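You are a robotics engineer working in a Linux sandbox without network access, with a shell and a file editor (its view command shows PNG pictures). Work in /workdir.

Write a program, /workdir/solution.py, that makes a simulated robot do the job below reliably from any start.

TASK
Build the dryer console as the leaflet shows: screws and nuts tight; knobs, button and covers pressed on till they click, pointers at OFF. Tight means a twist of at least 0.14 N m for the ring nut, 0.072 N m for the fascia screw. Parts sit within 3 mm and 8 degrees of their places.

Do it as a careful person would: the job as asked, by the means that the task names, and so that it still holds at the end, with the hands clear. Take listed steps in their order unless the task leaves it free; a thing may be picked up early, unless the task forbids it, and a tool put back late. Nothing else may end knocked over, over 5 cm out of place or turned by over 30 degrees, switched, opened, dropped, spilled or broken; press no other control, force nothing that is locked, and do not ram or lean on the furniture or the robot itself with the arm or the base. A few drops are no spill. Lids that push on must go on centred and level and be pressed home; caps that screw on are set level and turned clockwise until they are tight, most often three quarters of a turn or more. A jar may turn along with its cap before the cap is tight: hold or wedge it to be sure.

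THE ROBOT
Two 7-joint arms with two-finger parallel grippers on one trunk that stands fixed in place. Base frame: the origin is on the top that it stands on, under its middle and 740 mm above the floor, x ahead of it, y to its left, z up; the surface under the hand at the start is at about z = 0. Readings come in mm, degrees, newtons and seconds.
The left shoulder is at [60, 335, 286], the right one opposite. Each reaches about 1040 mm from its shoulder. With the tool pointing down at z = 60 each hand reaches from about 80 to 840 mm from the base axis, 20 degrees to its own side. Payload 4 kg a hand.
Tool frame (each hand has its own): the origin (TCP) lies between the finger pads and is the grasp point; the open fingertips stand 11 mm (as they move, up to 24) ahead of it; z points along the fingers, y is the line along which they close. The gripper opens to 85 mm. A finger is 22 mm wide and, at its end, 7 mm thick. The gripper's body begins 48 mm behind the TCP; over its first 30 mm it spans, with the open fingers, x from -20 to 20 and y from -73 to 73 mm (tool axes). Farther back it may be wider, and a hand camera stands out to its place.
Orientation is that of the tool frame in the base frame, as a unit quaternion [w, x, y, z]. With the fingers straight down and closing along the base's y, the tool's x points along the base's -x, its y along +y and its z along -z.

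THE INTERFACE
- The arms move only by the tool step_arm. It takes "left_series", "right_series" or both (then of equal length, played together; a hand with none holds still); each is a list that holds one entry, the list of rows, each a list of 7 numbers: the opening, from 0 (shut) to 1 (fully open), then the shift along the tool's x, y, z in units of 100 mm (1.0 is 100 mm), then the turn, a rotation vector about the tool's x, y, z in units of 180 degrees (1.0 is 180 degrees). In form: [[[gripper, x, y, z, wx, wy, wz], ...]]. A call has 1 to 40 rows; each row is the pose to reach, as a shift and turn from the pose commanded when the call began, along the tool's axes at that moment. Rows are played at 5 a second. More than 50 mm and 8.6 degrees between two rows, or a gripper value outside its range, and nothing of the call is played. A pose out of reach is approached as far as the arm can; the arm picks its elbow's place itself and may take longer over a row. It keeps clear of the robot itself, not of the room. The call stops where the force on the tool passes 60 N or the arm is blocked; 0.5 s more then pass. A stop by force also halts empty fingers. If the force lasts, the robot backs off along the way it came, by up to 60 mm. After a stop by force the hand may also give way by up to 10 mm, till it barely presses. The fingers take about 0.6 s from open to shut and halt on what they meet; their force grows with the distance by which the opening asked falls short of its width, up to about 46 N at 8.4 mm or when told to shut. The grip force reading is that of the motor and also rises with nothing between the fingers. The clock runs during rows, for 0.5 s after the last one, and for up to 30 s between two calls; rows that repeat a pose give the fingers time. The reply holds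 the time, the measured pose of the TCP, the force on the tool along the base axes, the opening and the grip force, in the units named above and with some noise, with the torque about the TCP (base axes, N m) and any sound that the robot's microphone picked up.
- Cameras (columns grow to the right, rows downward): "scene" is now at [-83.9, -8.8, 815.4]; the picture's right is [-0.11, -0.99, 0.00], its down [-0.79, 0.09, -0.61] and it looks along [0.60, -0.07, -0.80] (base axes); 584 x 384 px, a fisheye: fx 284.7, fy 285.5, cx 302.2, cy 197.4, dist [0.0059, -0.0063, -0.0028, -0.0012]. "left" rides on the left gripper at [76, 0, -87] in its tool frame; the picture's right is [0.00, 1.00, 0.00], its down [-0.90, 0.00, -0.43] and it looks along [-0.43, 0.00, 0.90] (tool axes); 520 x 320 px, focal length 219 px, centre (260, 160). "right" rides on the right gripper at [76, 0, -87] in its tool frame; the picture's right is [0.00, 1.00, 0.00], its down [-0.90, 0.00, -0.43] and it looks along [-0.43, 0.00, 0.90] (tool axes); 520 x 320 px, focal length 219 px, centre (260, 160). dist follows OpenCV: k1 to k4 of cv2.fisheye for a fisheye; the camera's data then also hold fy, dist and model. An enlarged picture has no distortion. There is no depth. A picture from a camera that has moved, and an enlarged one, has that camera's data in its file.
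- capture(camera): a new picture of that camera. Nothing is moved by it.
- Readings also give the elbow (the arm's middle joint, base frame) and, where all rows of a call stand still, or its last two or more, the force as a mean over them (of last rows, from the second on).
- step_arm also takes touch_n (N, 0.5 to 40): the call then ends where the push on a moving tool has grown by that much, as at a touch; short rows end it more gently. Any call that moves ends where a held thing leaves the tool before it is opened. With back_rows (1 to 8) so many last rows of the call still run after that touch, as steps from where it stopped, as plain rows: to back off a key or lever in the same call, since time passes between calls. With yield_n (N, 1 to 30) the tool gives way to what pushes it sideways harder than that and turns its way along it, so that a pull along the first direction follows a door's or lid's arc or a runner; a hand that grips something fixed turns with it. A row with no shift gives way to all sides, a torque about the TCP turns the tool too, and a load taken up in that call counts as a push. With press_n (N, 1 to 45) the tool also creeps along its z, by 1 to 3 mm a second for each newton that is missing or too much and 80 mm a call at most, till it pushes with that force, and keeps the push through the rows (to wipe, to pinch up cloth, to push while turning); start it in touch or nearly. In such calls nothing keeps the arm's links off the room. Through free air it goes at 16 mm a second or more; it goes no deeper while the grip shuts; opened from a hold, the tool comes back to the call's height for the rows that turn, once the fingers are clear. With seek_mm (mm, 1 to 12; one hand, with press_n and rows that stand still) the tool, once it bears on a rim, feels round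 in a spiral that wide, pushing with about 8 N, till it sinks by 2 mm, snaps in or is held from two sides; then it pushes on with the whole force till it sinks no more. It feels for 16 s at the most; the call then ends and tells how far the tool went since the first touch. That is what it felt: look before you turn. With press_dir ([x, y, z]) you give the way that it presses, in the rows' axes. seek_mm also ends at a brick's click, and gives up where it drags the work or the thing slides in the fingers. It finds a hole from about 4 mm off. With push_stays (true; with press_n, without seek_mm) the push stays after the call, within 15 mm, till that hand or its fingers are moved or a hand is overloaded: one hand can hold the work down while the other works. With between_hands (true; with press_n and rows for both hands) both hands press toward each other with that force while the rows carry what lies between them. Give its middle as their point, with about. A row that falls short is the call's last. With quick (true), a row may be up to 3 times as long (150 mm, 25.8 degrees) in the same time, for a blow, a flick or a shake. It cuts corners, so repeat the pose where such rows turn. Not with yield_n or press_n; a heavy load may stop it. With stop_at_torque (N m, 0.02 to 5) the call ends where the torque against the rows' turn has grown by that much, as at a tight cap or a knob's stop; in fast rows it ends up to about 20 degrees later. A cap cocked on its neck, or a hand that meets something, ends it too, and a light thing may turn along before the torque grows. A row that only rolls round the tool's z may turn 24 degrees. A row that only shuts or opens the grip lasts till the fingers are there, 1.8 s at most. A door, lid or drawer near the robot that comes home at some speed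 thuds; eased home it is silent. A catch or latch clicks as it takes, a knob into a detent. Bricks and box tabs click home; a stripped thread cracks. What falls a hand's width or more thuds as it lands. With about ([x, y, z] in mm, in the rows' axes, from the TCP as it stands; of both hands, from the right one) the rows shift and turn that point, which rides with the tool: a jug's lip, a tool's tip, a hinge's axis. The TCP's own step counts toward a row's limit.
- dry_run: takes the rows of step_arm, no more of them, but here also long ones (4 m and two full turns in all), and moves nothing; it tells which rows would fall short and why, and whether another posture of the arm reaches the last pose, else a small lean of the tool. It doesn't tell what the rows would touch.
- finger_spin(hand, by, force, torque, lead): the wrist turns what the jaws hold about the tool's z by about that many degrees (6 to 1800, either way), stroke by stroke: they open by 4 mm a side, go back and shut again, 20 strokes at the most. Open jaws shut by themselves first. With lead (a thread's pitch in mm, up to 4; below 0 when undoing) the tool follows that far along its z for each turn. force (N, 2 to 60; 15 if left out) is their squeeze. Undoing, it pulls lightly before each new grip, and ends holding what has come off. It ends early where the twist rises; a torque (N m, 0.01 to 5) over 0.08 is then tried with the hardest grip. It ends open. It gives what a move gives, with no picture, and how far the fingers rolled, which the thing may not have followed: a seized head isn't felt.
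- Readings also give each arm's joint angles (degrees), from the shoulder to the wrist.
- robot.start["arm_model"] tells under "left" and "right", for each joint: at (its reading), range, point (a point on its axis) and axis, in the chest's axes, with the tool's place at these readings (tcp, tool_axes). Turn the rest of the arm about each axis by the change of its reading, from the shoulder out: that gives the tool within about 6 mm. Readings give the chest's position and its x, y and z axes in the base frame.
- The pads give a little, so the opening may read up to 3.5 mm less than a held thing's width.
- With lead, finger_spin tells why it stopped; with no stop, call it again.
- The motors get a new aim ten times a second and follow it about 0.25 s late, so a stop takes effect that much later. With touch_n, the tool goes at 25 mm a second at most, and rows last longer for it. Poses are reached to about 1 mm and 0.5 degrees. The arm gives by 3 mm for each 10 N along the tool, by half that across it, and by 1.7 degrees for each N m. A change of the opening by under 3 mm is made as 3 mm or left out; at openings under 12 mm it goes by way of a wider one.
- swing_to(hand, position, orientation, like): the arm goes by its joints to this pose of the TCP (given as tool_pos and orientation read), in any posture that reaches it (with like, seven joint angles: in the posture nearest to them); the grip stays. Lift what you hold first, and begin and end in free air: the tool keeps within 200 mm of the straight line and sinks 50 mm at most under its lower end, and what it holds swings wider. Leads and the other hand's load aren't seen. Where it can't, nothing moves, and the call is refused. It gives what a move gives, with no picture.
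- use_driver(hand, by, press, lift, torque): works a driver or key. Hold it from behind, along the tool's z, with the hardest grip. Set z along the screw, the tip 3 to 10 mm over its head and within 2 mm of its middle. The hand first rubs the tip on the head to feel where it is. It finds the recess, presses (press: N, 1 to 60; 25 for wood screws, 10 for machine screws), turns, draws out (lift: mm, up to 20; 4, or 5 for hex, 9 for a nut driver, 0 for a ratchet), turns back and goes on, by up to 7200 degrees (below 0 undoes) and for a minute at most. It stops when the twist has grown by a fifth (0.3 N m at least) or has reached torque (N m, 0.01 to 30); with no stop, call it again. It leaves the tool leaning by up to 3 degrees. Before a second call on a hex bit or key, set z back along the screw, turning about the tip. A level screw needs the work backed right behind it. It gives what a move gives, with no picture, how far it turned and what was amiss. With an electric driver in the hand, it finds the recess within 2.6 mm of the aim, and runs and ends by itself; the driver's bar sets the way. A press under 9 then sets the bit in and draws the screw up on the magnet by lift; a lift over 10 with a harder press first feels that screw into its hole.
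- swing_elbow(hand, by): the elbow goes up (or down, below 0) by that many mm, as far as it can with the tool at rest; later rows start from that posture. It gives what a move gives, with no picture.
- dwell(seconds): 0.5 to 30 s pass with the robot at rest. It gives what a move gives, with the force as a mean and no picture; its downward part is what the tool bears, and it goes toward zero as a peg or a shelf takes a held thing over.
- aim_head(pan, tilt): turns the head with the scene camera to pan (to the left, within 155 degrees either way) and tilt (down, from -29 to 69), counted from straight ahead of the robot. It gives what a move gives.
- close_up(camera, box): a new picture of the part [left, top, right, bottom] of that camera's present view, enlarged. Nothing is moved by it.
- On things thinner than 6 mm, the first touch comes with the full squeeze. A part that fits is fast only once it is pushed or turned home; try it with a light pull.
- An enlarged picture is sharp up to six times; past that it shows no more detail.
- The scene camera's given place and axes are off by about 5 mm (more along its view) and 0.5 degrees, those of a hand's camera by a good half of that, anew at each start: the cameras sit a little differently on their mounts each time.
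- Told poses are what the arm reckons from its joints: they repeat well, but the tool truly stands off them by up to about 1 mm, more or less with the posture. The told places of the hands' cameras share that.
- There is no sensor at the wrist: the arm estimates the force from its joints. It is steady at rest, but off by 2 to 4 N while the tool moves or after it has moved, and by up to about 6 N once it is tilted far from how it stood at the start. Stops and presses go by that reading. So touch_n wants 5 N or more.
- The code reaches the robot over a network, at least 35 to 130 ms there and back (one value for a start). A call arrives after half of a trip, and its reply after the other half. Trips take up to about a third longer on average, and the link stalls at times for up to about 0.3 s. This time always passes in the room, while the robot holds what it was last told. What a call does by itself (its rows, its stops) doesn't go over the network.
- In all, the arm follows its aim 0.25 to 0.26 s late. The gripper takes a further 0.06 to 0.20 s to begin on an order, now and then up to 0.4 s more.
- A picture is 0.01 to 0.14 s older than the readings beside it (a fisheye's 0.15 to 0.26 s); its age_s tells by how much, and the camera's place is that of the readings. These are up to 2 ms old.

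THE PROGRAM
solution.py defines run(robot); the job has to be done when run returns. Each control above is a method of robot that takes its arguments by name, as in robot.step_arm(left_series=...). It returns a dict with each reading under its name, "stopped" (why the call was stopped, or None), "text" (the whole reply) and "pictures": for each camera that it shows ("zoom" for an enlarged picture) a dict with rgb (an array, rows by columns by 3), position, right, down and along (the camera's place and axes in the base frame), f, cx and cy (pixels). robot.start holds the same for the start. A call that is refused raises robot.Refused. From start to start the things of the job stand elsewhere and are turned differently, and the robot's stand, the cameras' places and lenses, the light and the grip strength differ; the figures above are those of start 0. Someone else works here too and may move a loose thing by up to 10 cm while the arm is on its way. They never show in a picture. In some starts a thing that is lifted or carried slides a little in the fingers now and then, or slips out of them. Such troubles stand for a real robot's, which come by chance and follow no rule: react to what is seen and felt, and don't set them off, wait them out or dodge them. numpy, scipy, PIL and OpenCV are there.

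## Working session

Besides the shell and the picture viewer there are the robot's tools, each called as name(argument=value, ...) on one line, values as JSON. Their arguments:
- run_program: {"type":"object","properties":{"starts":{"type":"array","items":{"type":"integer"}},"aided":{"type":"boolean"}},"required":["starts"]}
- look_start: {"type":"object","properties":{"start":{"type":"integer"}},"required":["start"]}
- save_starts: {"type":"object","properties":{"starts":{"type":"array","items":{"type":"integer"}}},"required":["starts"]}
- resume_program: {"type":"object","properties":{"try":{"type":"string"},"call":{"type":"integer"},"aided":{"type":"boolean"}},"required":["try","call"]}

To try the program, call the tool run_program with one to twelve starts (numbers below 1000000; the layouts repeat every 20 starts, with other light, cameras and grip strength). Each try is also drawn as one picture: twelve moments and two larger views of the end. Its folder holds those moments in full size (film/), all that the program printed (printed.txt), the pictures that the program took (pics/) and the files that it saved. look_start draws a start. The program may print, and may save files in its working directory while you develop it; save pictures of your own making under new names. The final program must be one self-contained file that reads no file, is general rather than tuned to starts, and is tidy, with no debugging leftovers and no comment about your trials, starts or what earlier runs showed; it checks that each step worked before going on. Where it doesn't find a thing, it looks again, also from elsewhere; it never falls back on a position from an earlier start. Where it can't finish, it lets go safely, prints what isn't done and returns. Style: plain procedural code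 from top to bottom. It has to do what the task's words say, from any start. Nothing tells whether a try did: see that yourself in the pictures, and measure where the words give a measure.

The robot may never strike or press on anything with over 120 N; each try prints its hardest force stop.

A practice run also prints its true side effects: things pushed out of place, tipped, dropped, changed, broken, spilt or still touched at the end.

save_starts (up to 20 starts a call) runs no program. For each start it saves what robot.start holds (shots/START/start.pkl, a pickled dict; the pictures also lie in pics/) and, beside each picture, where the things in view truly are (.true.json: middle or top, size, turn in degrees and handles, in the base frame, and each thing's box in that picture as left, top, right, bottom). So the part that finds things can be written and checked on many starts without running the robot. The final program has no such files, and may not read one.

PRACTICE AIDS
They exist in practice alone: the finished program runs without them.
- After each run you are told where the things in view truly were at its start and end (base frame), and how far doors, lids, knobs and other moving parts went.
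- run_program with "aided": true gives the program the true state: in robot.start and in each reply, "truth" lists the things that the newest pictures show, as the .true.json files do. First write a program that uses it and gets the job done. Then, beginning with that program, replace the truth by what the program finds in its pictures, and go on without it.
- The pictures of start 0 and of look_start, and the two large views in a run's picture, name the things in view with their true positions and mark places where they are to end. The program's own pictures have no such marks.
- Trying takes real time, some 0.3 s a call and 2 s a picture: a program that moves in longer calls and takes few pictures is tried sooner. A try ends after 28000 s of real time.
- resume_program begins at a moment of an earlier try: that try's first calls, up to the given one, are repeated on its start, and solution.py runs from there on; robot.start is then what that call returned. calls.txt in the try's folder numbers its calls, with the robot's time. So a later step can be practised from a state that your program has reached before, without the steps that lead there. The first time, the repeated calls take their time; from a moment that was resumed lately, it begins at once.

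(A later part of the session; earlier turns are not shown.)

View /workdir/view/a.png

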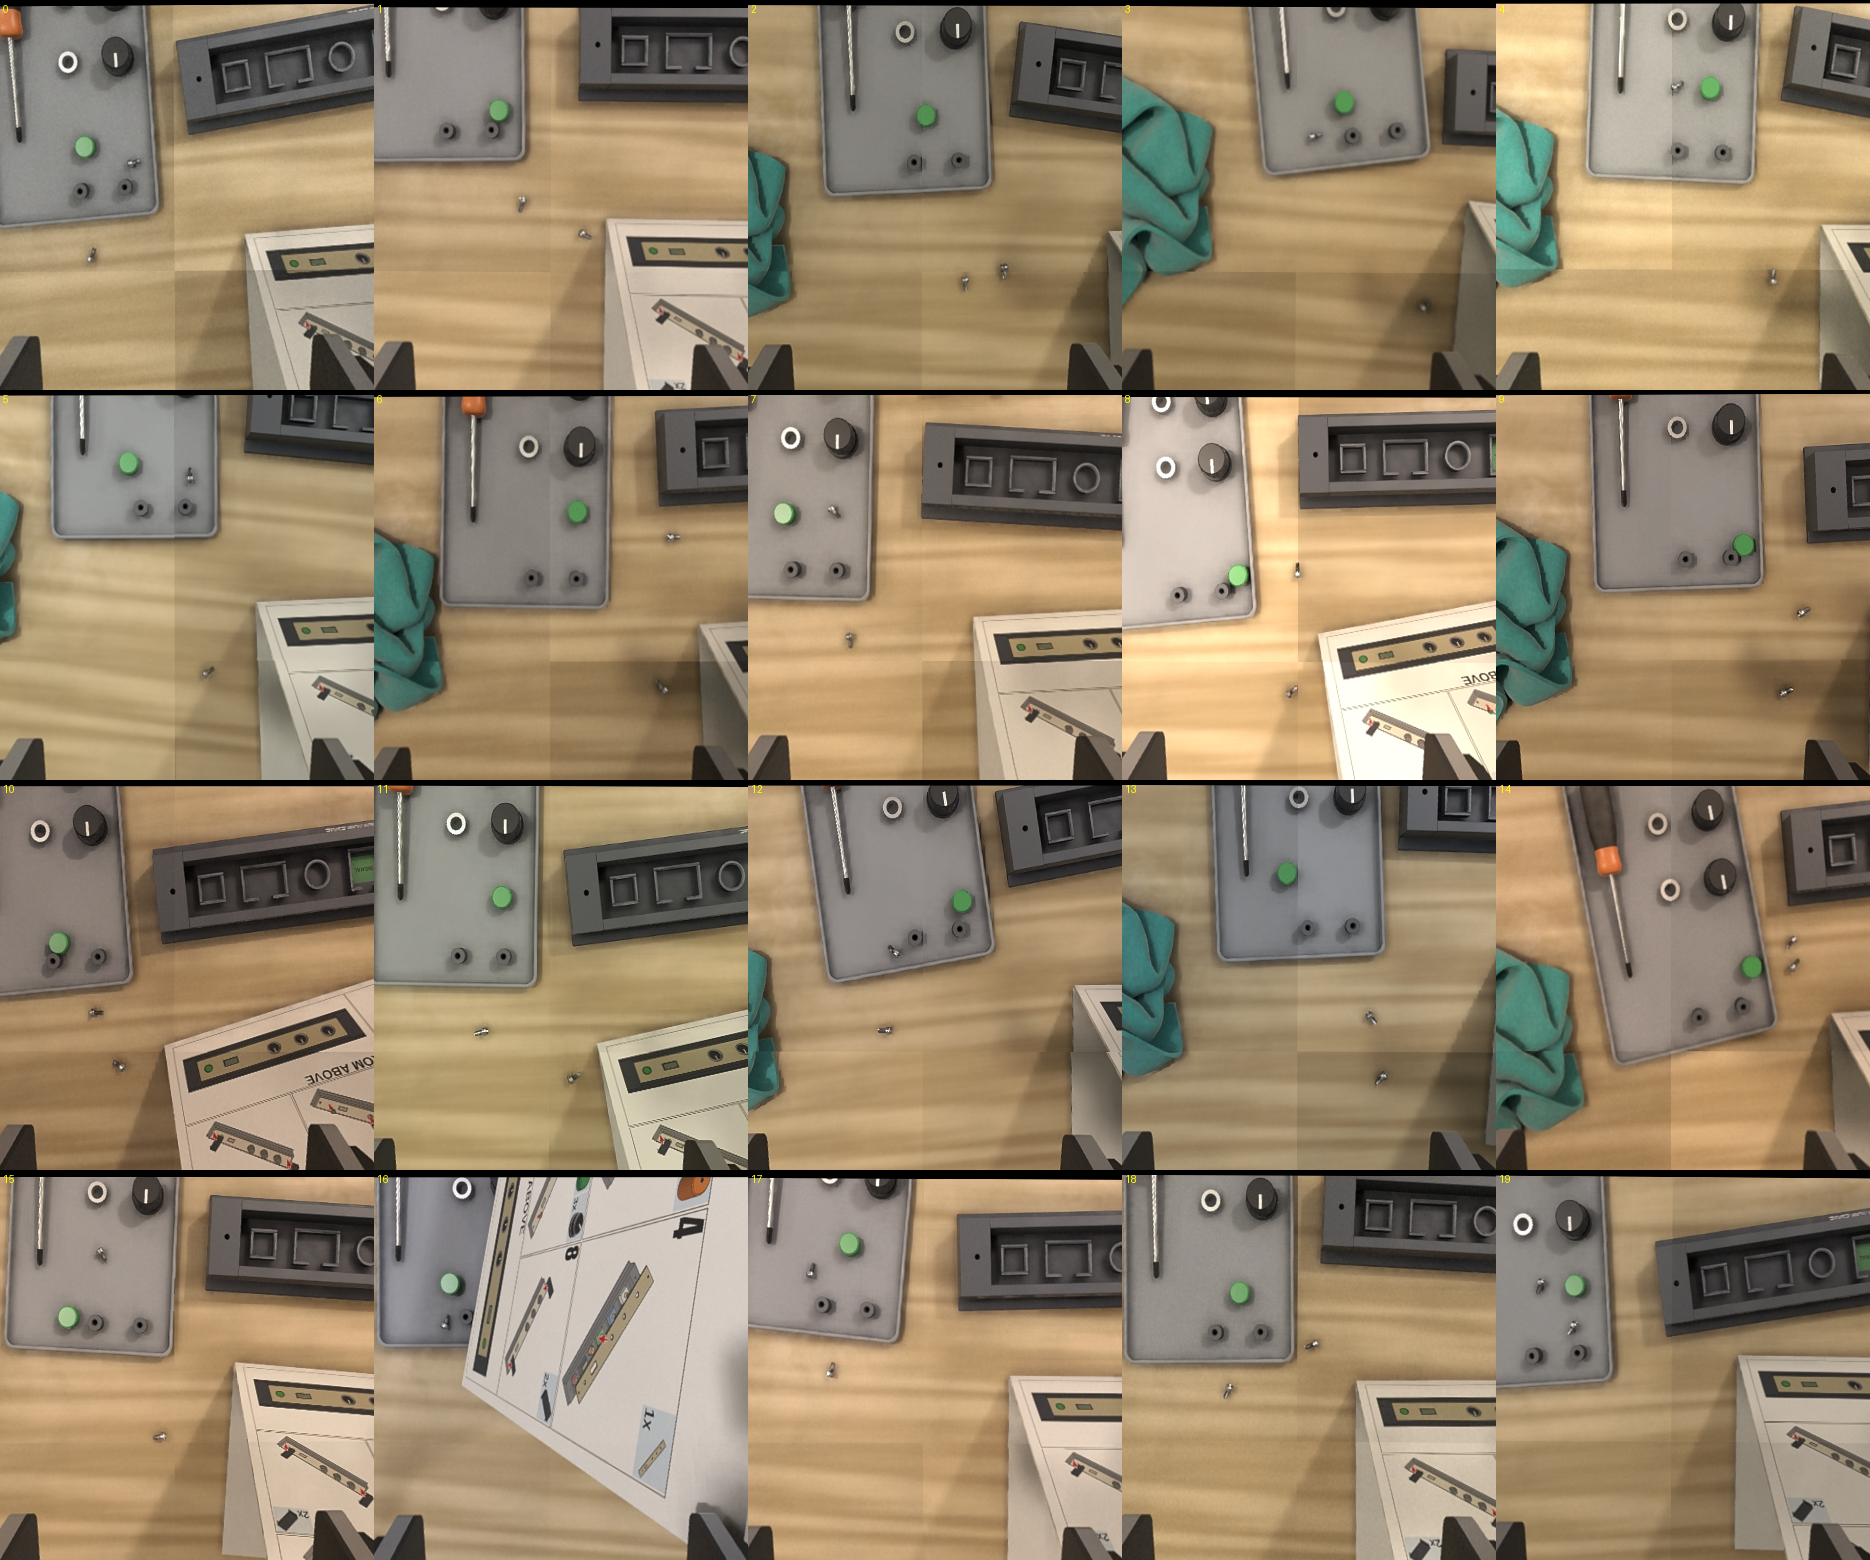

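```bash
cd /workdir && ls && cat build.sh && wc -l src/* && cat src/a_geom.py src/b_shapes.py
```

```text
__pycache__
build.sh
lib.py
pics
runs
shots
solution.py
src
start0
tools
view
#!/bin/bash
cd /workdir/src; cat [a-r]_*.py > ../lib.py; cat ../lib.py "$@" > ../solution.py; python3 -m py_compile ../solution.py
   83 src/a_geom.py
  133 src/b_shapes.py
   96 src/c_motion.py
  219 src/d_vision.py
   22 src/t_survey.py
   32 src/z_dev.py
  585 total
"""Builds the dryer console as its leaflet shows.

Lengths are in mm, angles in degrees, forces in N. A pose is a 4 x 4 matrix. Every part has its origin
in the middle of its foot; its x runs along the console toward the start button, its y toward OFF.
"""
import cv2
import numpy as np
from scipy.spatial.transform import Rotation

HANDS = ("left", "right")
SHOULDER = {"left": np.array([60., 335., 286.]), "right": np.array([60., -335., 286.])}
UPPER_ARM, FOREARM, WRIST_TO_TCP = 420.8, 314.4, 309.5
DOWN = np.diag([-1., 1., -1., 1.])

READINGS = {}   # the newest readings of the robot
GRIP = {}       # the opening last asked of each hand
MOUNT = {}      # each hand camera's pose in its tool frame: as told, and as measured
PLACE = {}      # where each thing was last seen
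RANDOM = np.random.default_rng(0)


class Trouble(Exception):
    """A step could not be done."""


# ---------------------------------------------------------------- poses

def shift(x=0., y=0., z=0.):
    pose = np.eye(4)
    pose[:3, 3] = x, y, z
    return pose


def turn(x=0., y=0., z=0.):
    pose = np.eye(4)
    pose[:3, :3] = Rotation.from_rotvec([x, y, z], degrees=True).as_matrix()
    return pose


def inverse(pose):
    return np.linalg.inv(pose)


def carry(pose, points):
    return np.asarray(points, float) @ pose[:3, :3].T + pose[:3, 3]


def as_vector(pose):
    return np.r_[pose[:3, 3], Rotation.from_matrix(pose[:3, :3]).as_rotvec(degrees=True)]


def as_pose(vector):
    return shift(*vector[:3]) @ turn(*vector[3:])


def wrap(angle, period=360.):
    return (angle + period / 2) % period - period / 2


def bearing(vector):
    return np.degrees(np.arctan2(vector[1], vector[0]))


def yaw_of(pose):
    return bearing(pose[:3, 0])


def tilt_of(pose):
    return np.degrees(np.arccos(np.clip(pose[2, 2], -1, 1)))


def upright(point, yaw):
    return shift(*point) @ turn(z=yaw)


def apart(a, b):
    return np.linalg.norm(a[:2, 3] - b[:2, 3])


def raised(pose, by):
    return shift(z=by) @ pose


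# ---------------------------------------------------------------- shapes
# An edge is a row of points with their directions. Blocks and drums hide what lies behind them.

def line(a, b, step=2.5, margin=1.2):
    a, b = np.array(a, float), np.array(b, float)
    length = np.linalg.norm(b - a)
    along = np.linspace(margin, length - margin, max(2, int(length / step)))
    return np.c_[a + np.outer(along, b - a) / length, np.tile((b - a) / length, (len(along), 1))]


def frame(hx, hy, z, x=0., y=0., step=2.5, margin=1.2):
    corners = [(x - hx, y - hy, z), (x + hx, y - hy, z), (x + hx, y + hy, z), (x - hx, y + hy, z)]
    return np.vstack([line(corners[i - 1], corners[i], step, margin) for i in range(4)])


def ring(r, z, x=0., y=0., step=2.):
    a = np.linspace(0, 2 * np.pi, max(12, int(2 * np.pi * r / step)), endpoint=False)
    return np.c_[x + r * np.cos(a), y + r * np.sin(a), z + 0 * a, -np.sin(a), np.cos(a), 0 * a]


def cage(hx, hy, z0, z1):
    posts = [line((x, y, z0), (x, y, z1), 4.) for x in (-hx, hx) for y in (-hy, hy)]
    return np.vstack([frame(hx, hy, z0, step=4.), frame(hx, hy, z1)] + posts)


def make_shape(edges, blocks=(), drums=(), face=0., period=360., size=20., colour=None, dabs=()):
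    """face: height of the edges that it is searched by; period: the turn after which it looks the same."""
    return dict(edges=np.vstack(edges), blocks=list(blocks), drums=list(drums), face=face, period=period,
                size=size, colour=colour, dabs=np.array(dabs, float).reshape(-1, 3))


def dabs_round(r, z):
    return ring(r, z, step=9.)[:, :3]


def tip_length(width):
    """How far the fingertips stand ahead of the TCP at this opening."""
    return np.sqrt(57.15 ** 2 - (width / 2 - 5.9) ** 2) - 32.75


def gripper_blocks(width):
    half, tip = width / 2, tip_length(width)
    blocks = [(-38, 38, -42, 42, -160, -62), (-20, 20, -74, 74, -80, -46)]
    for x, inner, outer, back, front in ((11.8, half - .3, half + 7.3, tip - 40, tip),
                                         (11.8, half + 5, half + 17, tip - 45, tip - 8),
                                         (16, half, half + 28, tip - 70, tip - 35),
                                         (20.5, min(half, 6 + half / 2), half + 24, -62, tip - 48)):
        blocks += [(-x, x, inner, outer, back, front), (-x, x, -outer, -inner, back, front)]
    return blocks


def finger_shape(width):
    """The outline that the two fingertips show to the hand's camera, in the tool frame."""
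    tip, edges = tip_length(width), []
    for side in (-1, 1):
        inner, outer = side * width / 2, side * (width / 2 + 6.5)
        edges += [line((10.27, inner, tip - 2.4), (10.27, outer, tip - 2.4), .3),
                  line((11, outer, tip - 4), (11, outer, tip - 14), .8),
                  line((6, inner, tip), (-6, inner, tip), 1.), line((-11, inner, tip - 4), (-11, inner, tip - 31), 1.5)]
        a = np.radians(np.linspace(100, 170, 6))
        edges.append(np.c_[5 * np.cos(a) - 6, inner + 0 * a, tip - 5 + 5 * np.sin(a), -np.sin(a), 0 * a, np.cos(a)])
    return make_shape(edges)


SEAT_X = {"timer switch": -155.2, "heat switch": -82., "signal switch": -8.8,
          "buzzer": 48.2, "time display": 108.1, "start switch": 168.1}
ROTARY = ("timer switch", "heat switch", "signal switch")
SCREW_X = (212., -212.)
TRAY_Z, FLOOR_Z, POCKET_Z, RIM_Z, FASCIA_Z, REST_Z = 4., 4., 13.5, 33., 38., 16.


def housing_shape():
    edges = [frame(229.8, 35.7, RIM_Z, step=4.), frame(198.2, 26.3, RIM_Z, step=4.)]
    edges += [line((-230, y, 3.8), (230, y, 3.8), 8.) for y in (-47.8, 47.8)]
    edges += [ring(2.78, RIM_Z, x, step=1.) for x in SCREW_X]
    edges += [ring(r, 13.4, SEAT_X["buzzer"], step=3.) for r in (11.34, 14.6)]
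    pockets = [(name, 17.25, 17.25) for name in ROTARY] + [("time display", 22.3, 14.25), ("start switch", 11.3, 11.3)]
    for name, hx, hy in pockets:
        edges += [frame(hx + wall, hy + wall, z, SEAT_X[name], step=3., margin=2.) for wall, z in ((0, 13.2), (3.3, 13.4))]
    edges += [frame(13.15, 13.15, 3.9, SEAT_X[name], step=3.) for name in ROTARY]
    walls = [(-230, 230, 26.2, 35.8, 0, RIM_Z), (-230, 230, -35.8, -26.2, 0, RIM_Z),
             (198.1, 230, -35.8, 35.8, 0, RIM_Z), (-230, -198.1, -35.8, 35.8, 0, RIM_Z)]
    return make_shape(edges, walls, face=RIM_Z, period=180., size=235., colour="dark",
                      dabs=[(x, y, RIM_Z) for x in range(-220, 221, 20) for y in (-31, 31)])


def fascia_shape():
    edges = [frame(222, 29, 5, step=4.), frame(18, 10, 5, SEAT_X["time display"]), ring(5, 5, SEAT_X["start switch"], step=1.5)]
    edges += [ring(6.7, 5, SEAT_X[name], step=1.5) for name in ROTARY] + [ring(3, 5, x, step=1.) for x in SCREW_X]
    return make_shape(edges, [(-222, 222, -29, 29, 0, 5)], face=5., period=180., size=225., colour="cream",
                      dabs=[(x, y, 5) for x in range(-210, 211, 20) for y in (-15, 15)])


def switch_shape(colour):
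    edges = [cage(16.8, 16.8, .25, 27.8), ring(5.5, 43), ring(2.3, 56), frame(6.2, 3, 16.2, y=19.8)]
    return make_shape(edges, [(-16.9, 16.9, -16.9, 16.9, 0, 27.9), (-6.3, 6.3, 16, 23, 4, 16.3)],
                      [(0, 0, 6, 28, 42.5), (0, 0, 3, 43, 55.3)], 27.8, 90., 26., colour, dabs_round(13, 28))


def tray_shape(hx, hy, z):
    return make_shape([frame(hx - d, hy - d, z, step=6., margin=12.) for d in (0., 3.)], face=z, period=180., size=190.)


SHAPES = {
    "housing": housing_shape(),
    "fascia": fascia_shape(),
    "timer switch": switch_shape("white"),
    "heat switch": switch_shape("blue"),
    "signal switch": switch_shape("green"),
    "buzzer": make_shape([ring(10.95, .2), ring(10.95, 25), ring(2, 26)], [], [(0, 0, 11, 0, 25)],
                         25., 0., 12., "orange", dabs_round(7, 26)),
    "time display": make_shape([cage(21.8, 13.7, .25, 27.8), frame(16.05, 7.05, 33.1, step=1.5)],
                               [(-21.9, 21.9, -13.9, 13.9, 0, 27.9), (-17.4, 17.4, -9.2, 9.2, 28, 33), (-6.3, 6.3, 13, 20, 4, 16.3)],
                               [], 30.5, 180., 27., "dark", [(x, y, 28) for x in (-20, -10, 0, 10, 20) for y in (-11.5, 11.5)]),
    "start switch": make_shape([cage(10.8, 10.8, .25, 27.8), ring(3.6, 43)], [(-10.9, 10.9, -10.9, 10.9, 0, 27.9)],
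                               [(0, 0, 4, 28, 42.5)], 27.8, 90., 16., "red", dabs_round(8, 28)),
    "end cover": make_shape([frame(17.8, 39.8, 21.75)] + [line((x, -36, 12.5), (x, 36, 12.5), 5.) for x in (-17.8, 17.8)]
                            + [line((-17.8, y, .2), (17.8, y, .2), 4.) for y in (-39.8, 39.8)]
                            + [line((x, y, 0), (x, y, 22), 4.) for x in (-17.8, 17.8) for y in (-39.8, 39.8)],
                            [(-17.9, 17.9, -39.9, 39.9, 12.4, 21.9), (-17.9, 17.9, 36.7, 39.9, 0, 21.9), (-17.9, 17.9, -39.9, -36.7, 0, 21.9)],
                            [], 21.75, 180., 45., "dark", [(x, y, 22) for x in (-10, 10) for y in (-30, -15, 0, 15, 30)]),
    "ring nut": make_shape([ring(10.7, .1), ring(10.7, 8), ring(6.6, 8)], [], [(0, 0, 10.7, 0, 8)], 8., 0., 12., "grey", dabs_round(8.7, 8)),
    "control knob": make_shape([ring(17, .1), ring(17, 8), ring(15, 25)], [], [(0, 0, 17, 0, 8), (0, 0, 15, 8, 25)],
                               25., 0., 19., "dark", dabs_round(10, 26)),
    "start button": make_shape([ring(11, .1), ring(11, 11.5), ring(9.6, 13)], [], [(0, 0, 11, 0, 11.5)],
                               12., 0., 12., "green", dabs_round(6, 13)),
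    "fascia screw": make_shape([ring(4.4, 10, step=1.), ring(4.4, 13.5, step=1.)], [], [(0, 0, 4.4, 10, 13.5), (0, 0, 2.4, .5, 10)],
                               14., 360., 10., "grey"),
    "knob tray": tray_shape(95, 165, 18.),
    "switch tray": tray_shape(90, 165, 12.),
}
```

```bash
cd /workdir && cat src/c_motion.py src/d_vision.py src/z_dev.py src/t_survey.py
```

```text
# ---------------------------------------------------------------- moving the arms

def note(reply):
    READINGS.update({key: value for key, value in reply.items() if key.startswith(HANDS)})
    return reply


def tool(hand):
    w, x, y, z = READINGS[hand + "_orientation"]
    pose = shift(*READINGS[hand + "_tool_pos"])
    pose[:3, :3] = Rotation.from_quat([x, y, z, w]).as_matrix()
    return pose


def opening(hand):
    return READINGS[hand + "_grip_width"]


def azimuth(hand, point):
    return bearing(np.asarray(point)[:2] - SHOULDER[hand][:2])


def hand_pose(point, yaw, lean=(0., 0.)):
    """Fingers down; at yaw 180 the camera is on the far side. lean is a level rotation vector."""
    return shift(*point) @ turn(*lean) @ turn(z=yaw) @ DOWN


def hand_terms(hand, pose):
    """Point, yaw and lean of a pose, the yaw counted so that no move passes the wrist's end stop."""
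    axis = np.cross([0, 0, -1.], pose[:3, 2])
    lean = axis[:2] / max(np.linalg.norm(axis), 1e-9) * tilt_of(pose @ DOWN)
    yaw = yaw_of(turn(*-lean) @ pose @ DOWN)
    ahead = azimuth(hand, carry(pose, [0, 0, -WRIST_TO_TCP]))
    return np.r_[pose[:3, 3], ahead + (yaw - ahead) % 360, lean]


def slack(hand, pose):
    """How far a pose lies within the arm's reach with the elbow up: the least margin, in mm or degrees."""
    span = carry(pose, [0, 0, -WRIST_TO_TCP]) - SHOULDER[hand]
    length = np.linalg.norm(span)
    margin = min(728 - length, length - 270)
    if margin < 0:
        return margin
    along = span / length
    up = np.array([0, 0, 1.]) - along[2] * along
    back = (length ** 2 + FOREARM ** 2 - UPPER_ARM ** 2) / (2 * length)
    forearm = (back * along - np.sqrt(FOREARM ** 2 - back ** 2) * up / np.linalg.norm(up)) / FOREARM
    bend = np.degrees(np.arccos(forearm @ pose[:3, 2]))
    outward = forearm - (forearm @ pose[:3, 2]) * pose[:3, 2]
    roll = np.degrees(np.arccos(np.clip(outward @ pose[:3, 0] / np.linalg.norm(outward), -1, 1)))
    return min(margin, 115 - bend, bend - 15, 150 - roll)


def play(robot, hand, poses, **options):
    """Plays poses that are given in the tool's present frame."""
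    rows = [[GRIP[hand] / 85] + (as_vector(pose) / [100, 100, 100, 180, 180, 180]).tolist() for pose in poses]
    return note(robot.step_arm(**{hand + "_series": [rows]}, **options))


def move(robot, hand, *goals, grip=None, step=45., swing=8., rest=0, **options):
    """Goes through the goals in straight lines, by at most step mm and swing degrees a row."""
    if grip is not None:
        GRIP[hand] = float(np.clip(grip, 0, 85))
    here, path = hand_terms(hand, tool(hand)), []
    for goal in goals:
        there = hand_terms(hand, goal)
        way = there - here
        count = int(max(np.linalg.norm(way[:3]) / step, (abs(way[3]) + np.linalg.norm(way[4:])) / swing)) + 1
        path += [here + way * (i + 1) / count for i in range(count)]
        here = there
    path += [here] * rest
    while True:
        start, count = hand_terms(hand, tool(hand)), 1
        while count < min(40, len(path)) and abs(path[count][3] - start[3]) < 150:
            count += 1
        back = inverse(tool(hand))
        reply = play(robot, hand, [back @ hand_pose(t[:3], t[3], t[4:]) for t in path[:count]], **options)
        path = path[count:]
        if not path or reply["stopped"] or "out of reach" in reply["text"]:
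            return reply


def set_grip(robot, hand, width, rows=1):
    GRIP[hand] = float(np.clip(width, 0, 85))
    play(robot, hand, [np.eye(4)] * rows)
    return opening(hand)


def unfold(robot, hand, pose):
    """Brings the arm to a pose with its elbow up and its wrist in the middle of its range."""
    sign = 1 if hand == "right" else -1
    like = [float(sign * azimuth(hand, pose[:3, 3])), 30., 0., 60., 0., 90., 0.]
    x, y, z, w = Rotation.from_matrix(pose[:3, :3]).as_quat().tolist()
    return note(robot.swing_to(hand=hand, position=pose[:3, 3].tolist(), orientation=[w, x, y, z], like=like))


# ---------------------------------------------------------------- pictures

def camera_pose(picture):
    u, _, v = np.linalg.svd(np.c_[picture["right"], picture["down"], picture["along"]])
    pose = shift(*picture["position"])
    pose[:3, :3] = u @ v
    return pose


def make_view(picture, hand):
    """A picture with the measured pose of its camera; covers lists what stands in the way."""
    pose = camera_pose(picture) @ inverse(MOUNT[hand]["told"])
    return dict(rgb=picture["rgb"], f=picture["f"], centre=np.array([picture["cx"], picture["cy"]]), tool=pose,
                camera=pose @ MOUNT[hand]["true"], covers=[(pose, dict(blocks=gripper_blocks(opening(hand)), drums=[]))],
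                image=cv2.GaussianBlur(np.sqrt(picture["rgb"].astype(np.float32) + 6) * 16, (0, 0), .8), fields={})


def snap(robot, hand, target=None, zoom=1.):
    """A picture from a hand's camera, enlarged round a point in the room."""
    if target is None:
        return make_view(robot.capture(camera=hand)["pictures"][hand], hand)
    point = carry(inverse(tool(hand) @ MOUNT[hand]["true"]), target)
    size, half = MOUNT[hand]["size"], MOUNT[hand]["size"] / 2 / zoom
    middle = np.clip(point[:2] / max(point[2], 1) * MOUNT[hand]["f"] + size / 2, half, size - half)
    reply = robot.close_up(camera=hand, box=np.r_[middle - half, middle + half].round().tolist())
    return make_view(reply["pictures"]["zoom"], hand)


def panorama(robot, hand):
    """The camera's whole view at twice its size, put together from four enlarged quarters."""
    w, h = MOUNT[hand]["size"] / 2
    tiles = [[robot.close_up(camera=hand, box=[x, y, x + w, y + h])["pictures"]["zoom"] for x in (0, w)] for y in (0, h)]
    rgb = np.vstack([np.hstack([tile["rgb"] for tile in row]) for row in tiles])
    return make_view(dict(tiles[0][0], rgb=rgb), hand)


def project(view, points):
    seen = carry(inverse(view["camera"]), points)
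    return seen[..., :2] / np.maximum(seen[..., 2:], 1) * view["f"] + view["centre"]


def sample(image, pixels, kind=cv2.INTER_LINEAR):
    return cv2.remap(image, (pixels - .5).astype(np.float32), None, kind)


def scale_at(view, pose):
    """Pixels for each mm."""
    return view["f"] / max(carry(inverse(view["camera"]), pose[:3, 3])[2], 60)


def hidden(points, eye, shape, inset=.4):
    ray = eye - points
    ray[abs(ray) < 1e-9] = 1e-9
    result = np.zeros(len(points), bool)
    for block in shape["blocks"]:
        a, b = (np.array(block[0::2]) + inset - points) / ray, (np.array(block[1::2]) - inset - points) / ray
        result |= np.maximum(np.minimum(a, b).max(1), 0) < np.minimum(np.maximum(a, b).min(1), 1)
    for x, y, r, z0, z1 in shape["drums"]:
        span = np.sort(np.clip((np.array([z0 + inset, z1 - inset]) - points[:, 2:]) / ray[:, 2:], 0, 1))
        offset = points[:, :2] - [x, y]
        nearest = np.clip(-(offset * ray[:, :2]).sum(1) / (ray[:, :2] ** 2).sum(1), span[:, 0], span[:, 1])
        result |= (span[:, 1] > span[:, 0]) & (np.linalg.norm(offset + nearest[:, None] * ray[:, :2], axis=1) < r - inset)
    return result


def in_sight(view, points, border=5):
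    pixels = project(view, points)
    result = (pixels > border).all(1) & (pixels < np.array(view["rgb"].shape[1::-1]) - border).all(1)
    for pose, shape in view["covers"]:
        back = inverse(pose)
        result &= ~hidden(carry(back, points), carry(back, view["camera"][:3, 3]), shape, -.3)
    return result


def outline(shape, eye):
    """The edges of a shape that face an eye, with the flanks of its drums."""
    edges = [shape["edges"]]
    for x, y, r, z0, z1 in shape["drums"]:
        spread = np.arccos(min(r / np.hypot(eye[0] - x, eye[1] - y), 1.))
        for a in np.arctan2(eye[1] - y, eye[0] - x) + np.array([-spread, spread]):
            foot = np.array([x + r * np.cos(a), y + r * np.sin(a), 0])
            edges.append(line(foot + [0, 0, z0], foot + [0, 0, z1], min(2., r / 3), .6))
    edges = np.vstack(edges)
    return edges[~hidden(edges[:, :3], eye, shape)]


def visible_edges(view, shape, pose):
    """Points of the shape that the view shows, with their pixels and the edges' normals there."""
    edges = outline(shape, carry(inverse(pose), view["camera"][:3, 3]))
    edges = edges[in_sight(view, carry(pose, edges[:, :3]))]
    pixels = project(view, carry(pose, edges[:, :3]))
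    along = project(view, carry(pose, edges[:, :3] + .1 * edges[:, 3:])) - pixels
    along /= np.linalg.norm(along, axis=1, keepdims=True) + 1e-12
    return edges[:, :3], pixels, along[:, ::-1] * [-1, 1]


def doubled(normals):
    return np.stack([normals[..., 0] ** 2 - normals[..., 1] ** 2, 2 * normals[..., 0] * normals[..., 1]], -1)


def edge_field(image):
    """Thin edges, each pixel a vector of up to unit length at twice the angle of the edge's normal."""
    gx, gy = (cv2.Sobel(image, cv2.CV_32F, *order, scale=1 / 8) for order in ((1, 0), (0, 1)))
    field = np.dstack([(gx * gx - gy * gy).sum(2), 2 * (gx * gy).sum(2)])
    power = np.linalg.norm(field, axis=2) + 1e-6
    angle = np.arctan2(field[..., 1], field[..., 0]) / 2
    grid, normal = np.dstack(np.indices(power.shape)[::-1]) + .5, np.dstack([np.cos(angle), np.sin(angle)])
    crest = (power >= sample(power, grid + normal)) & (power > sample(power, grid - normal))
    return field * (crest * np.clip((np.sqrt(power) - 1.5) / 4, 0, 1) / power)[..., None].astype(np.float32)


def spread(field, blur):
    return cv2.GaussianBlur(field, (0, 0), blur) * np.float32(2.5 * blur)


def field_of(view, blur):
    fields = view["fields"]
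    if 0 not in fields:
        fields[0] = edge_field(view["image"])
    if blur not in fields:
        fields[blur] = spread(fields[0], blur)
    return fields[blur]


# ---------------------------------------------------------------- fitting shapes to pictures

def match(view, shape, pose):
    """The share of a shape's visible edges that the picture bears out, 0 to 1."""
    _, pixels, normals = visible_edges(view, shape, pose)
    if len(pixels) < 15:
        return 0.
    blur = float(np.clip(np.round(.4 * scale_at(view, pose), 1), 1., 2.))
    return float(np.clip((sample(field_of(view, blur), pixels[None])[0] * doubled(normals)).sum(1), 0, 1).mean())


def explore(view, shape, pose, sigma):
    """The best of many poses that are drawn round the given one, sigma being their spread."""
    best, width = np.zeros(6), np.array(sigma, float)
    for blur_mm in (1., .6, .4):
        points, _, normals = visible_edges(view, shape, pose @ as_pose(best))
        if len(points) < 15:
            break
        chosen = RANDOM.permutation(len(points))[:250]
        trials = best + np.vstack([np.zeros(6), RANDOM.normal(size=(900, 6)) * width])
        turns = Rotation.from_rotvec(trials[:, 3:], degrees=True).as_matrix()
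        pixels = project(view, carry(pose, points[chosen] @ turns.transpose(0, 2, 1) + trials[:, None, :3]))
        blur = float(max(1., np.round(blur_mm * scale_at(view, pose))))
        agreement = (sample(field_of(view, blur), pixels) * doubled(normals[chosen])).sum(2)
        score = np.clip(agreement, -.3, 1).mean(1) - .002 * ((trials / sigma) ** 2).sum(1)
        best, width = trials[score.argmax()], width * .35
    return pose @ as_pose(best)


def nearest_edges(view, pixels, normals, reach):
    """How far along each normal the picture has an edge, and how sure that is."""
    steps = np.arange(-np.ceil(reach) - 1, np.ceil(reach) + 1.1, .5)
    across = pixels[:, None] + steps[:, None] * normals[:, None]
    profile = sum(sample(view["image"], across + side * normals[:, None, ::-1] * [1, -1], cv2.INTER_CUBIC)
                  for side in (-1.5, 0, 1.5)) / 3
    slope = np.linalg.norm(profile[:, 2:] - profile[:, :-2], axis=2)
    before, here, after = slope[:, :-2], slope[:, 1:-1], slope[:, 2:]
    peaks = here * ((here >= after) & (here > before))
    index = np.arange(len(pixels)), (np.sqrt(peaks) * np.exp(-(steps[2:-2] / reach) ** 2)).argmax(1)
    bend = np.minimum(before[index] - 2 * here[index] + after[index], -1e-6)
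    return steps[2:-2][index[1]] + np.clip(.25 * (before - after)[index] / bend, -.5, .5), np.clip((peaks[index] - 2) / 6, 0, 1)


def refine(sights, pose, prior, sigma, reaches=(1.2, .8, .5, .5), noise=.3):
    """Least squares on the edges of (view, shape) pairs, with a pull toward the prior pose."""
    nudges = [as_pose(.01 * row) for row in np.eye(6)]
    for reach in reaches:
        slopes, errors, weights, limits = [np.zeros((0, 6))], [[]], [[]], [[]]
        for view, shape in sights:
            points, pixels, normals = visible_edges(view, shape, pose)
            if len(points) < 8:
                continue
            scale = scale_at(view, pose @ shift(*points.mean(0)))
            reach_px = max(reach * scale, 1.5)
            offsets, sure = nearest_edges(view, pixels, normals, reach_px)
            moved = [((project(view, carry(pose @ nudge, points)) - pixels) * normals).sum(1) for nudge in nudges]
            slopes.append(np.transpose(moved) / .01 / scale)
            errors.append(offsets / scale)
            weights.append(sure / noise ** 2)
            limits.append(np.full(len(points), .35 * reach_px / scale))
        slopes, errors, weights, limits = map(np.concatenate, (slopes, errors, weights, limits))
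        pull, drift, change = np.array(sigma, float) ** -2, as_vector(inverse(prior) @ pose), np.zeros(6)
        for _ in range(6):
            trust = weights / (1 + ((errors - slopes @ change) / limits) ** 2)
            change = np.linalg.solve(slopes.T @ (slopes * trust[:, None]) + np.diag(pull), slopes.T @ (trust * errors) - pull * drift)
        pose = pose @ as_pose(change)
    return pose


def fit(view, shape, prior, sigma):
    """The pose of a shape that stands near the prior one, and how well it matches."""
    pose = refine([(view, shape)], explore(view, shape, prior, sigma), prior, sigma)
    return pose, match(view, shape, pose)


def calibrate(robot, hand):
    """Measures how the camera sits on its hand, from the outline of the hand's own fingers."""
    picture = robot.start["pictures"][hand]
    told = inverse(tool(hand)) @ camera_pose(picture)
    told[:3, :3] = (turn(y=-25.5) @ turn(z=90))[:3, :3]
    MOUNT[hand] = dict(told=told, true=told, f=picture["f"], size=np.array(picture["rgb"].shape[1::-1], float))


def finger_sights(robot, hand):
    sights = []
    for width, zoom in ((85, 2.6), (30, 5.)):
        width = set_grip(robot, hand, width, 2) if abs(width - opening(hand)) > 1 else opening(hand)
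        view = snap(robot, hand, carry(tool(hand), [0, 0, tip_length(width) - 8]), zoom)
        view.update(camera=np.eye(4), covers=[])
        shape, back = finger_shape(width), inverse(MOUNT[hand]["told"])
        edges = shape["edges"]
        sights.append((view, make_shape([np.c_[carry(back, edges[:, :3]), edges[:, 3:] @ back[:3, :3].T]])))
    return sights




# ================================================================ development only
import pickle as _pickle, time as _time
class Logged:
    def __init__(self, robot):
        self._r, self.start, self.Refused, self.n, self.t0 = robot, robot.start, robot.Refused, 0, _time.time()
        self.f = open("log.txt", "a")
    def say(self, *a):
        print(*a, file=self.f, flush=True)
    def __getattr__(self, name):
        def call(**k):
            self.n += 1
            try:
                r = getattr(self._r, name)(**k)
            except self.Refused as e:
                self.say(self.n, name, "REFUSED", e); raise
            h = k.get("hand") or k.get("camera") or ("left" if "left_series" in k else "right")
            opt = {a: b for a, b in k.items() if not a.endswith("_series") and a not in ("hand", "position", "orientation", "like", "camera")}
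            if h + "_tool_pos" in r:
                extra = [f"{a}:{b}" for a, b in r.items() if not a.startswith(("left_", "right_", "chest", "head pan")) and "joints allow" not in a and a not in ("text", "time", "stopped", "truth", "pictures") and not a.startswith("stopped")]
                self.say(self.n, f"t={r['time']} rt={_time.time() - self.t0:.0f}", name, h[0], len(k[h + "_series"][0]) if h + "_series" in k else "", opt or "", r[h + "_tool_pos"], "F", r[h + "_force"], "w", r[h + "_grip_width"], r[h + "_finger_force"], "j", [round(j) for j in r[h + "_joint angles"]], ("STOP " + r["stopped"][:90]) if r["stopped"] else "", *extra)
            else:
                self.say(self.n, name, h[0], opt or "")
            return r
        return call
def keep(name, thing):
    def strip(t):
        if isinstance(t, dict): return {k: strip(v) for k, v in t.items() if k not in ("image", "fields")}
        if isinstance(t, (list, tuple)): return type(t)(strip(v) for v in t)
        return t
    _pickle.dump(strip(thing), open(name + ".pkl", "wb"))
def run(robot):
    robot=Logged(robot); note(robot.start)
    for h in HANDS:
        GRIP[h]=85.; calibrate(robot,h)
    out={}
    unfold(robot,'left',hand_pose((540,230,310),180,(0,-10)))
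    unfold(robot,'right',hand_pose((520,-330,310),180,(0,-10)))
    out['right_pan']=panorama(robot,'right')
    move(robot,'right',hand_pose((520,-560,220),180,(0,-10)))
    out['right_pan2']=panorama(robot,'right')
    out['right_fing']=finger_sights(robot,'right')
    move(robot,'left',hand_pose((520,130,240),180,(0,-10)))
    out['left_pan']=panorama(robot,'left')
    move(robot,'left',hand_pose((340,100,310),180,(0,-10)))
    out['left_pan2']=panorama(robot,'left')
    out['left_fing']=finger_sights(robot,'left')
    move(robot,'left',hand_pose((540,400,310),180,(0,-10)))
    robot.aim_head(pan=10,tilt=62)
    out['scene']=robot.capture(camera='scene')['pictures']['scene']
    out['scene_zoom']=robot.close_up(camera='scene',box=[205,130,399,258])['pictures']['zoom']
    out['mount']=MOUNT
    keep('survey',out)
```

```bash
cd /workdir && ls runs/009_start0 runs/009_start0/pics | head -50; cat shots/0/pics/000_scene.true.json | head -c 5000; cat tools/mont.py
```

```text
runs/009_start0:
calls.txt
film
film.png
log.txt
pics
printed.txt
solution.py
survey.pkl

runs/009_start0/pics:
000_left.json
000_left.png
000_right.json
000_right.png
000_scene.json
000_scene.png
005_zoom.json
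005_zoom.png
006_zoom.json
006_zoom.png
007_zoom.json
007_zoom.png
008_zoom.json
008_zoom.png
010_zoom.json
010_zoom.png
011_zoom.json
011_zoom.png
012_zoom.json
012_zoom.png
013_zoom.json
013_zoom.png
014_zoom.json
014_zoom.png
017_zoom.json
017_zoom.png
019_zoom.json
019_zoom.png
020_zoom.json
020_zoom.png
021_zoom.json
021_zoom.png
022_zoom.json
022_zoom.png
024_zoom.json
024_zoom.png
025_zoom.json
025_zoom.png
026_zoom.json
{"time_s": 0.0, "things": [{"name": "console housing", "centre": [508.0, -134.0, 17.0], "size": [460.0, 96.0, 33.0], "yaw": 99.0, "tilt": 0, "foot_top_z": [0.0, 33.0], "box": [251, 177, 380, 227]}, {"name": "timer switch", "centre": [632.0, -508.0, 32.0], "size": [34.0, 40.0, 56.0], "yaw": 96.0, "tilt": 0, "foot_top_z": [4.0, 60.0], "box": [396, 159, 408, 172]}, {"name": "heat switch", "centre": [560.0, -515.0, 32.0], "size": [34.0, 40.0, 56.0], "yaw": 96.0, "tilt": 0, "foot_top_z": [4.0, 60.0], "box": [403, 171, 416, 186]}, {"name": "signal switch", "centre": [704.0, -500.0, 32.0], "size": [34.0, 40.0, 56.0], "yaw": 96.0, "tilt": 0, "foot_top_z": [4.0, 60.0], "box": [389, 148, 399, 160]}, {"name": "buzzer", "centre": [697.0, -415.0, 17.0], "size": [22.0, 22.0, 26.0], "yaw": 96.0, "tilt": 0, "foot_top_z": [4.0, 30.0]}, {"name": "time display", "centre": [623.0, -423.0, 21.0], "size": [44.0, 34.0, 33.0], "yaw": 96.0, "tilt": 0, "foot_top_z": [4.0, 37.0], "box": [377, 163, 390, 176]}, {"name": "start switch", "centre": [554.0, -431.0, 26.0], "size": [22.0, 22.0, 43.0], "yaw": 96.0, "tilt": 0, "foot_top_z": [4.0, 47.0], "box": [387, 177, 395, 187]}, {"name": "console fascia", "centre": [673.0, -126.0, 19.0], "size": [444.0, 58.0, 5.0], "yaw": 93.0, "tilt": 0, "foot_top_z": [16.0, 21.0], "box": [252, 154, 365, 178]}, {"name": "ring nut", "centre": [628.0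, 233.0, 8.0], "size": [22.0, 21.0, 8.0], "yaw": 95.0, "tilt": 0, "foot_top_z": [4.0, 12.0]}, {"name": "control knob", "centre": [632.0, 177.0, 17.0], "size": [36.0, 34.0, 26.0], "yaw": 95.0, "tilt": 0, "foot_top_z": [4.0, 30.0], "box": [226, 176, 236, 186]}, {"name": "ring nut", "centre": [562.0, 228.0, 8.0], "size": [22.0, 21.0, 8.0], "yaw": 95.0, "tilt": 0, "foot_top_z": [4.0, 12.0]}, {"name": "control knob", "centre": [566.0, 171.0, 17.0], "size": [36.0, 34.0, 26.0], "yaw": 95.0, "tilt": 0, "foot_top_z": [4.0, 30.0], "box": [227, 188, 237, 200]}, {"name": "ring nut", "centre": [496.0, 223.0, 8.0], "size": [22.0, 21.0, 8.0], "yaw": 95.0, "tilt": 0, "foot_top_z": [4.0, 12.0]}, {"name": "control knob", "centre": [501.0, 166.0, 17.0], "size": [36.0, 34.0, 26.0], "yaw": 95.0, "tilt": 0, "foot_top_z": [4.0, 30.0], "box": [227, 203, 238, 214]}, {"name": "start button", "centre": [412.0, 203.0, 11.0], "size": [22.0, 22.0, 13.0], "yaw": 38.0, "tilt": 0, "foot_top_z": [4.0, 17.0]}, {"name": "fascia screw", "centre": [304.0, 197.0, 4.0], "size": [9.0, 9.0, 15.0], "yaw": -21.0, "tilt": 76, "foot_top_z": [-3.0, 10.0]}]}import sys
from PIL import Image, ImageDraw
def mont(files,out,cols=3,scale=1.0,labels=None):
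    ims=[Image.open(f).convert('RGB') if isinstance(f,str) else Image.fromarray(f) for f in files]
    ims=[i.resize((int(i.width*scale),int(i.height*scale)),Image.LANCZOS) for i in ims]
    w=max(i.width for i in ims);h=max(i.height for i in ims)
    rows=(len(ims)+cols-1)//cols
    M=Image.new('RGB',(w*cols,h*rows))
    d=ImageDraw.Draw(M)
    for k,i in enumerate(ims):
        M.paste(i,((k%cols)*w,(k//cols)*h))
        lab=labels[k] if labels else (files[k][-32:] if isinstance(files[k],str) else str(k))
        d.text(((k%cols)*w+3,(k//cols)*h+3),lab,fill=(255,255,0))
    M.save(out)
if __name__=='__main__':
    mont(sys.argv[4:],sys.argv[1],int(sys.argv[2]),float(sys.argv[3]))
```

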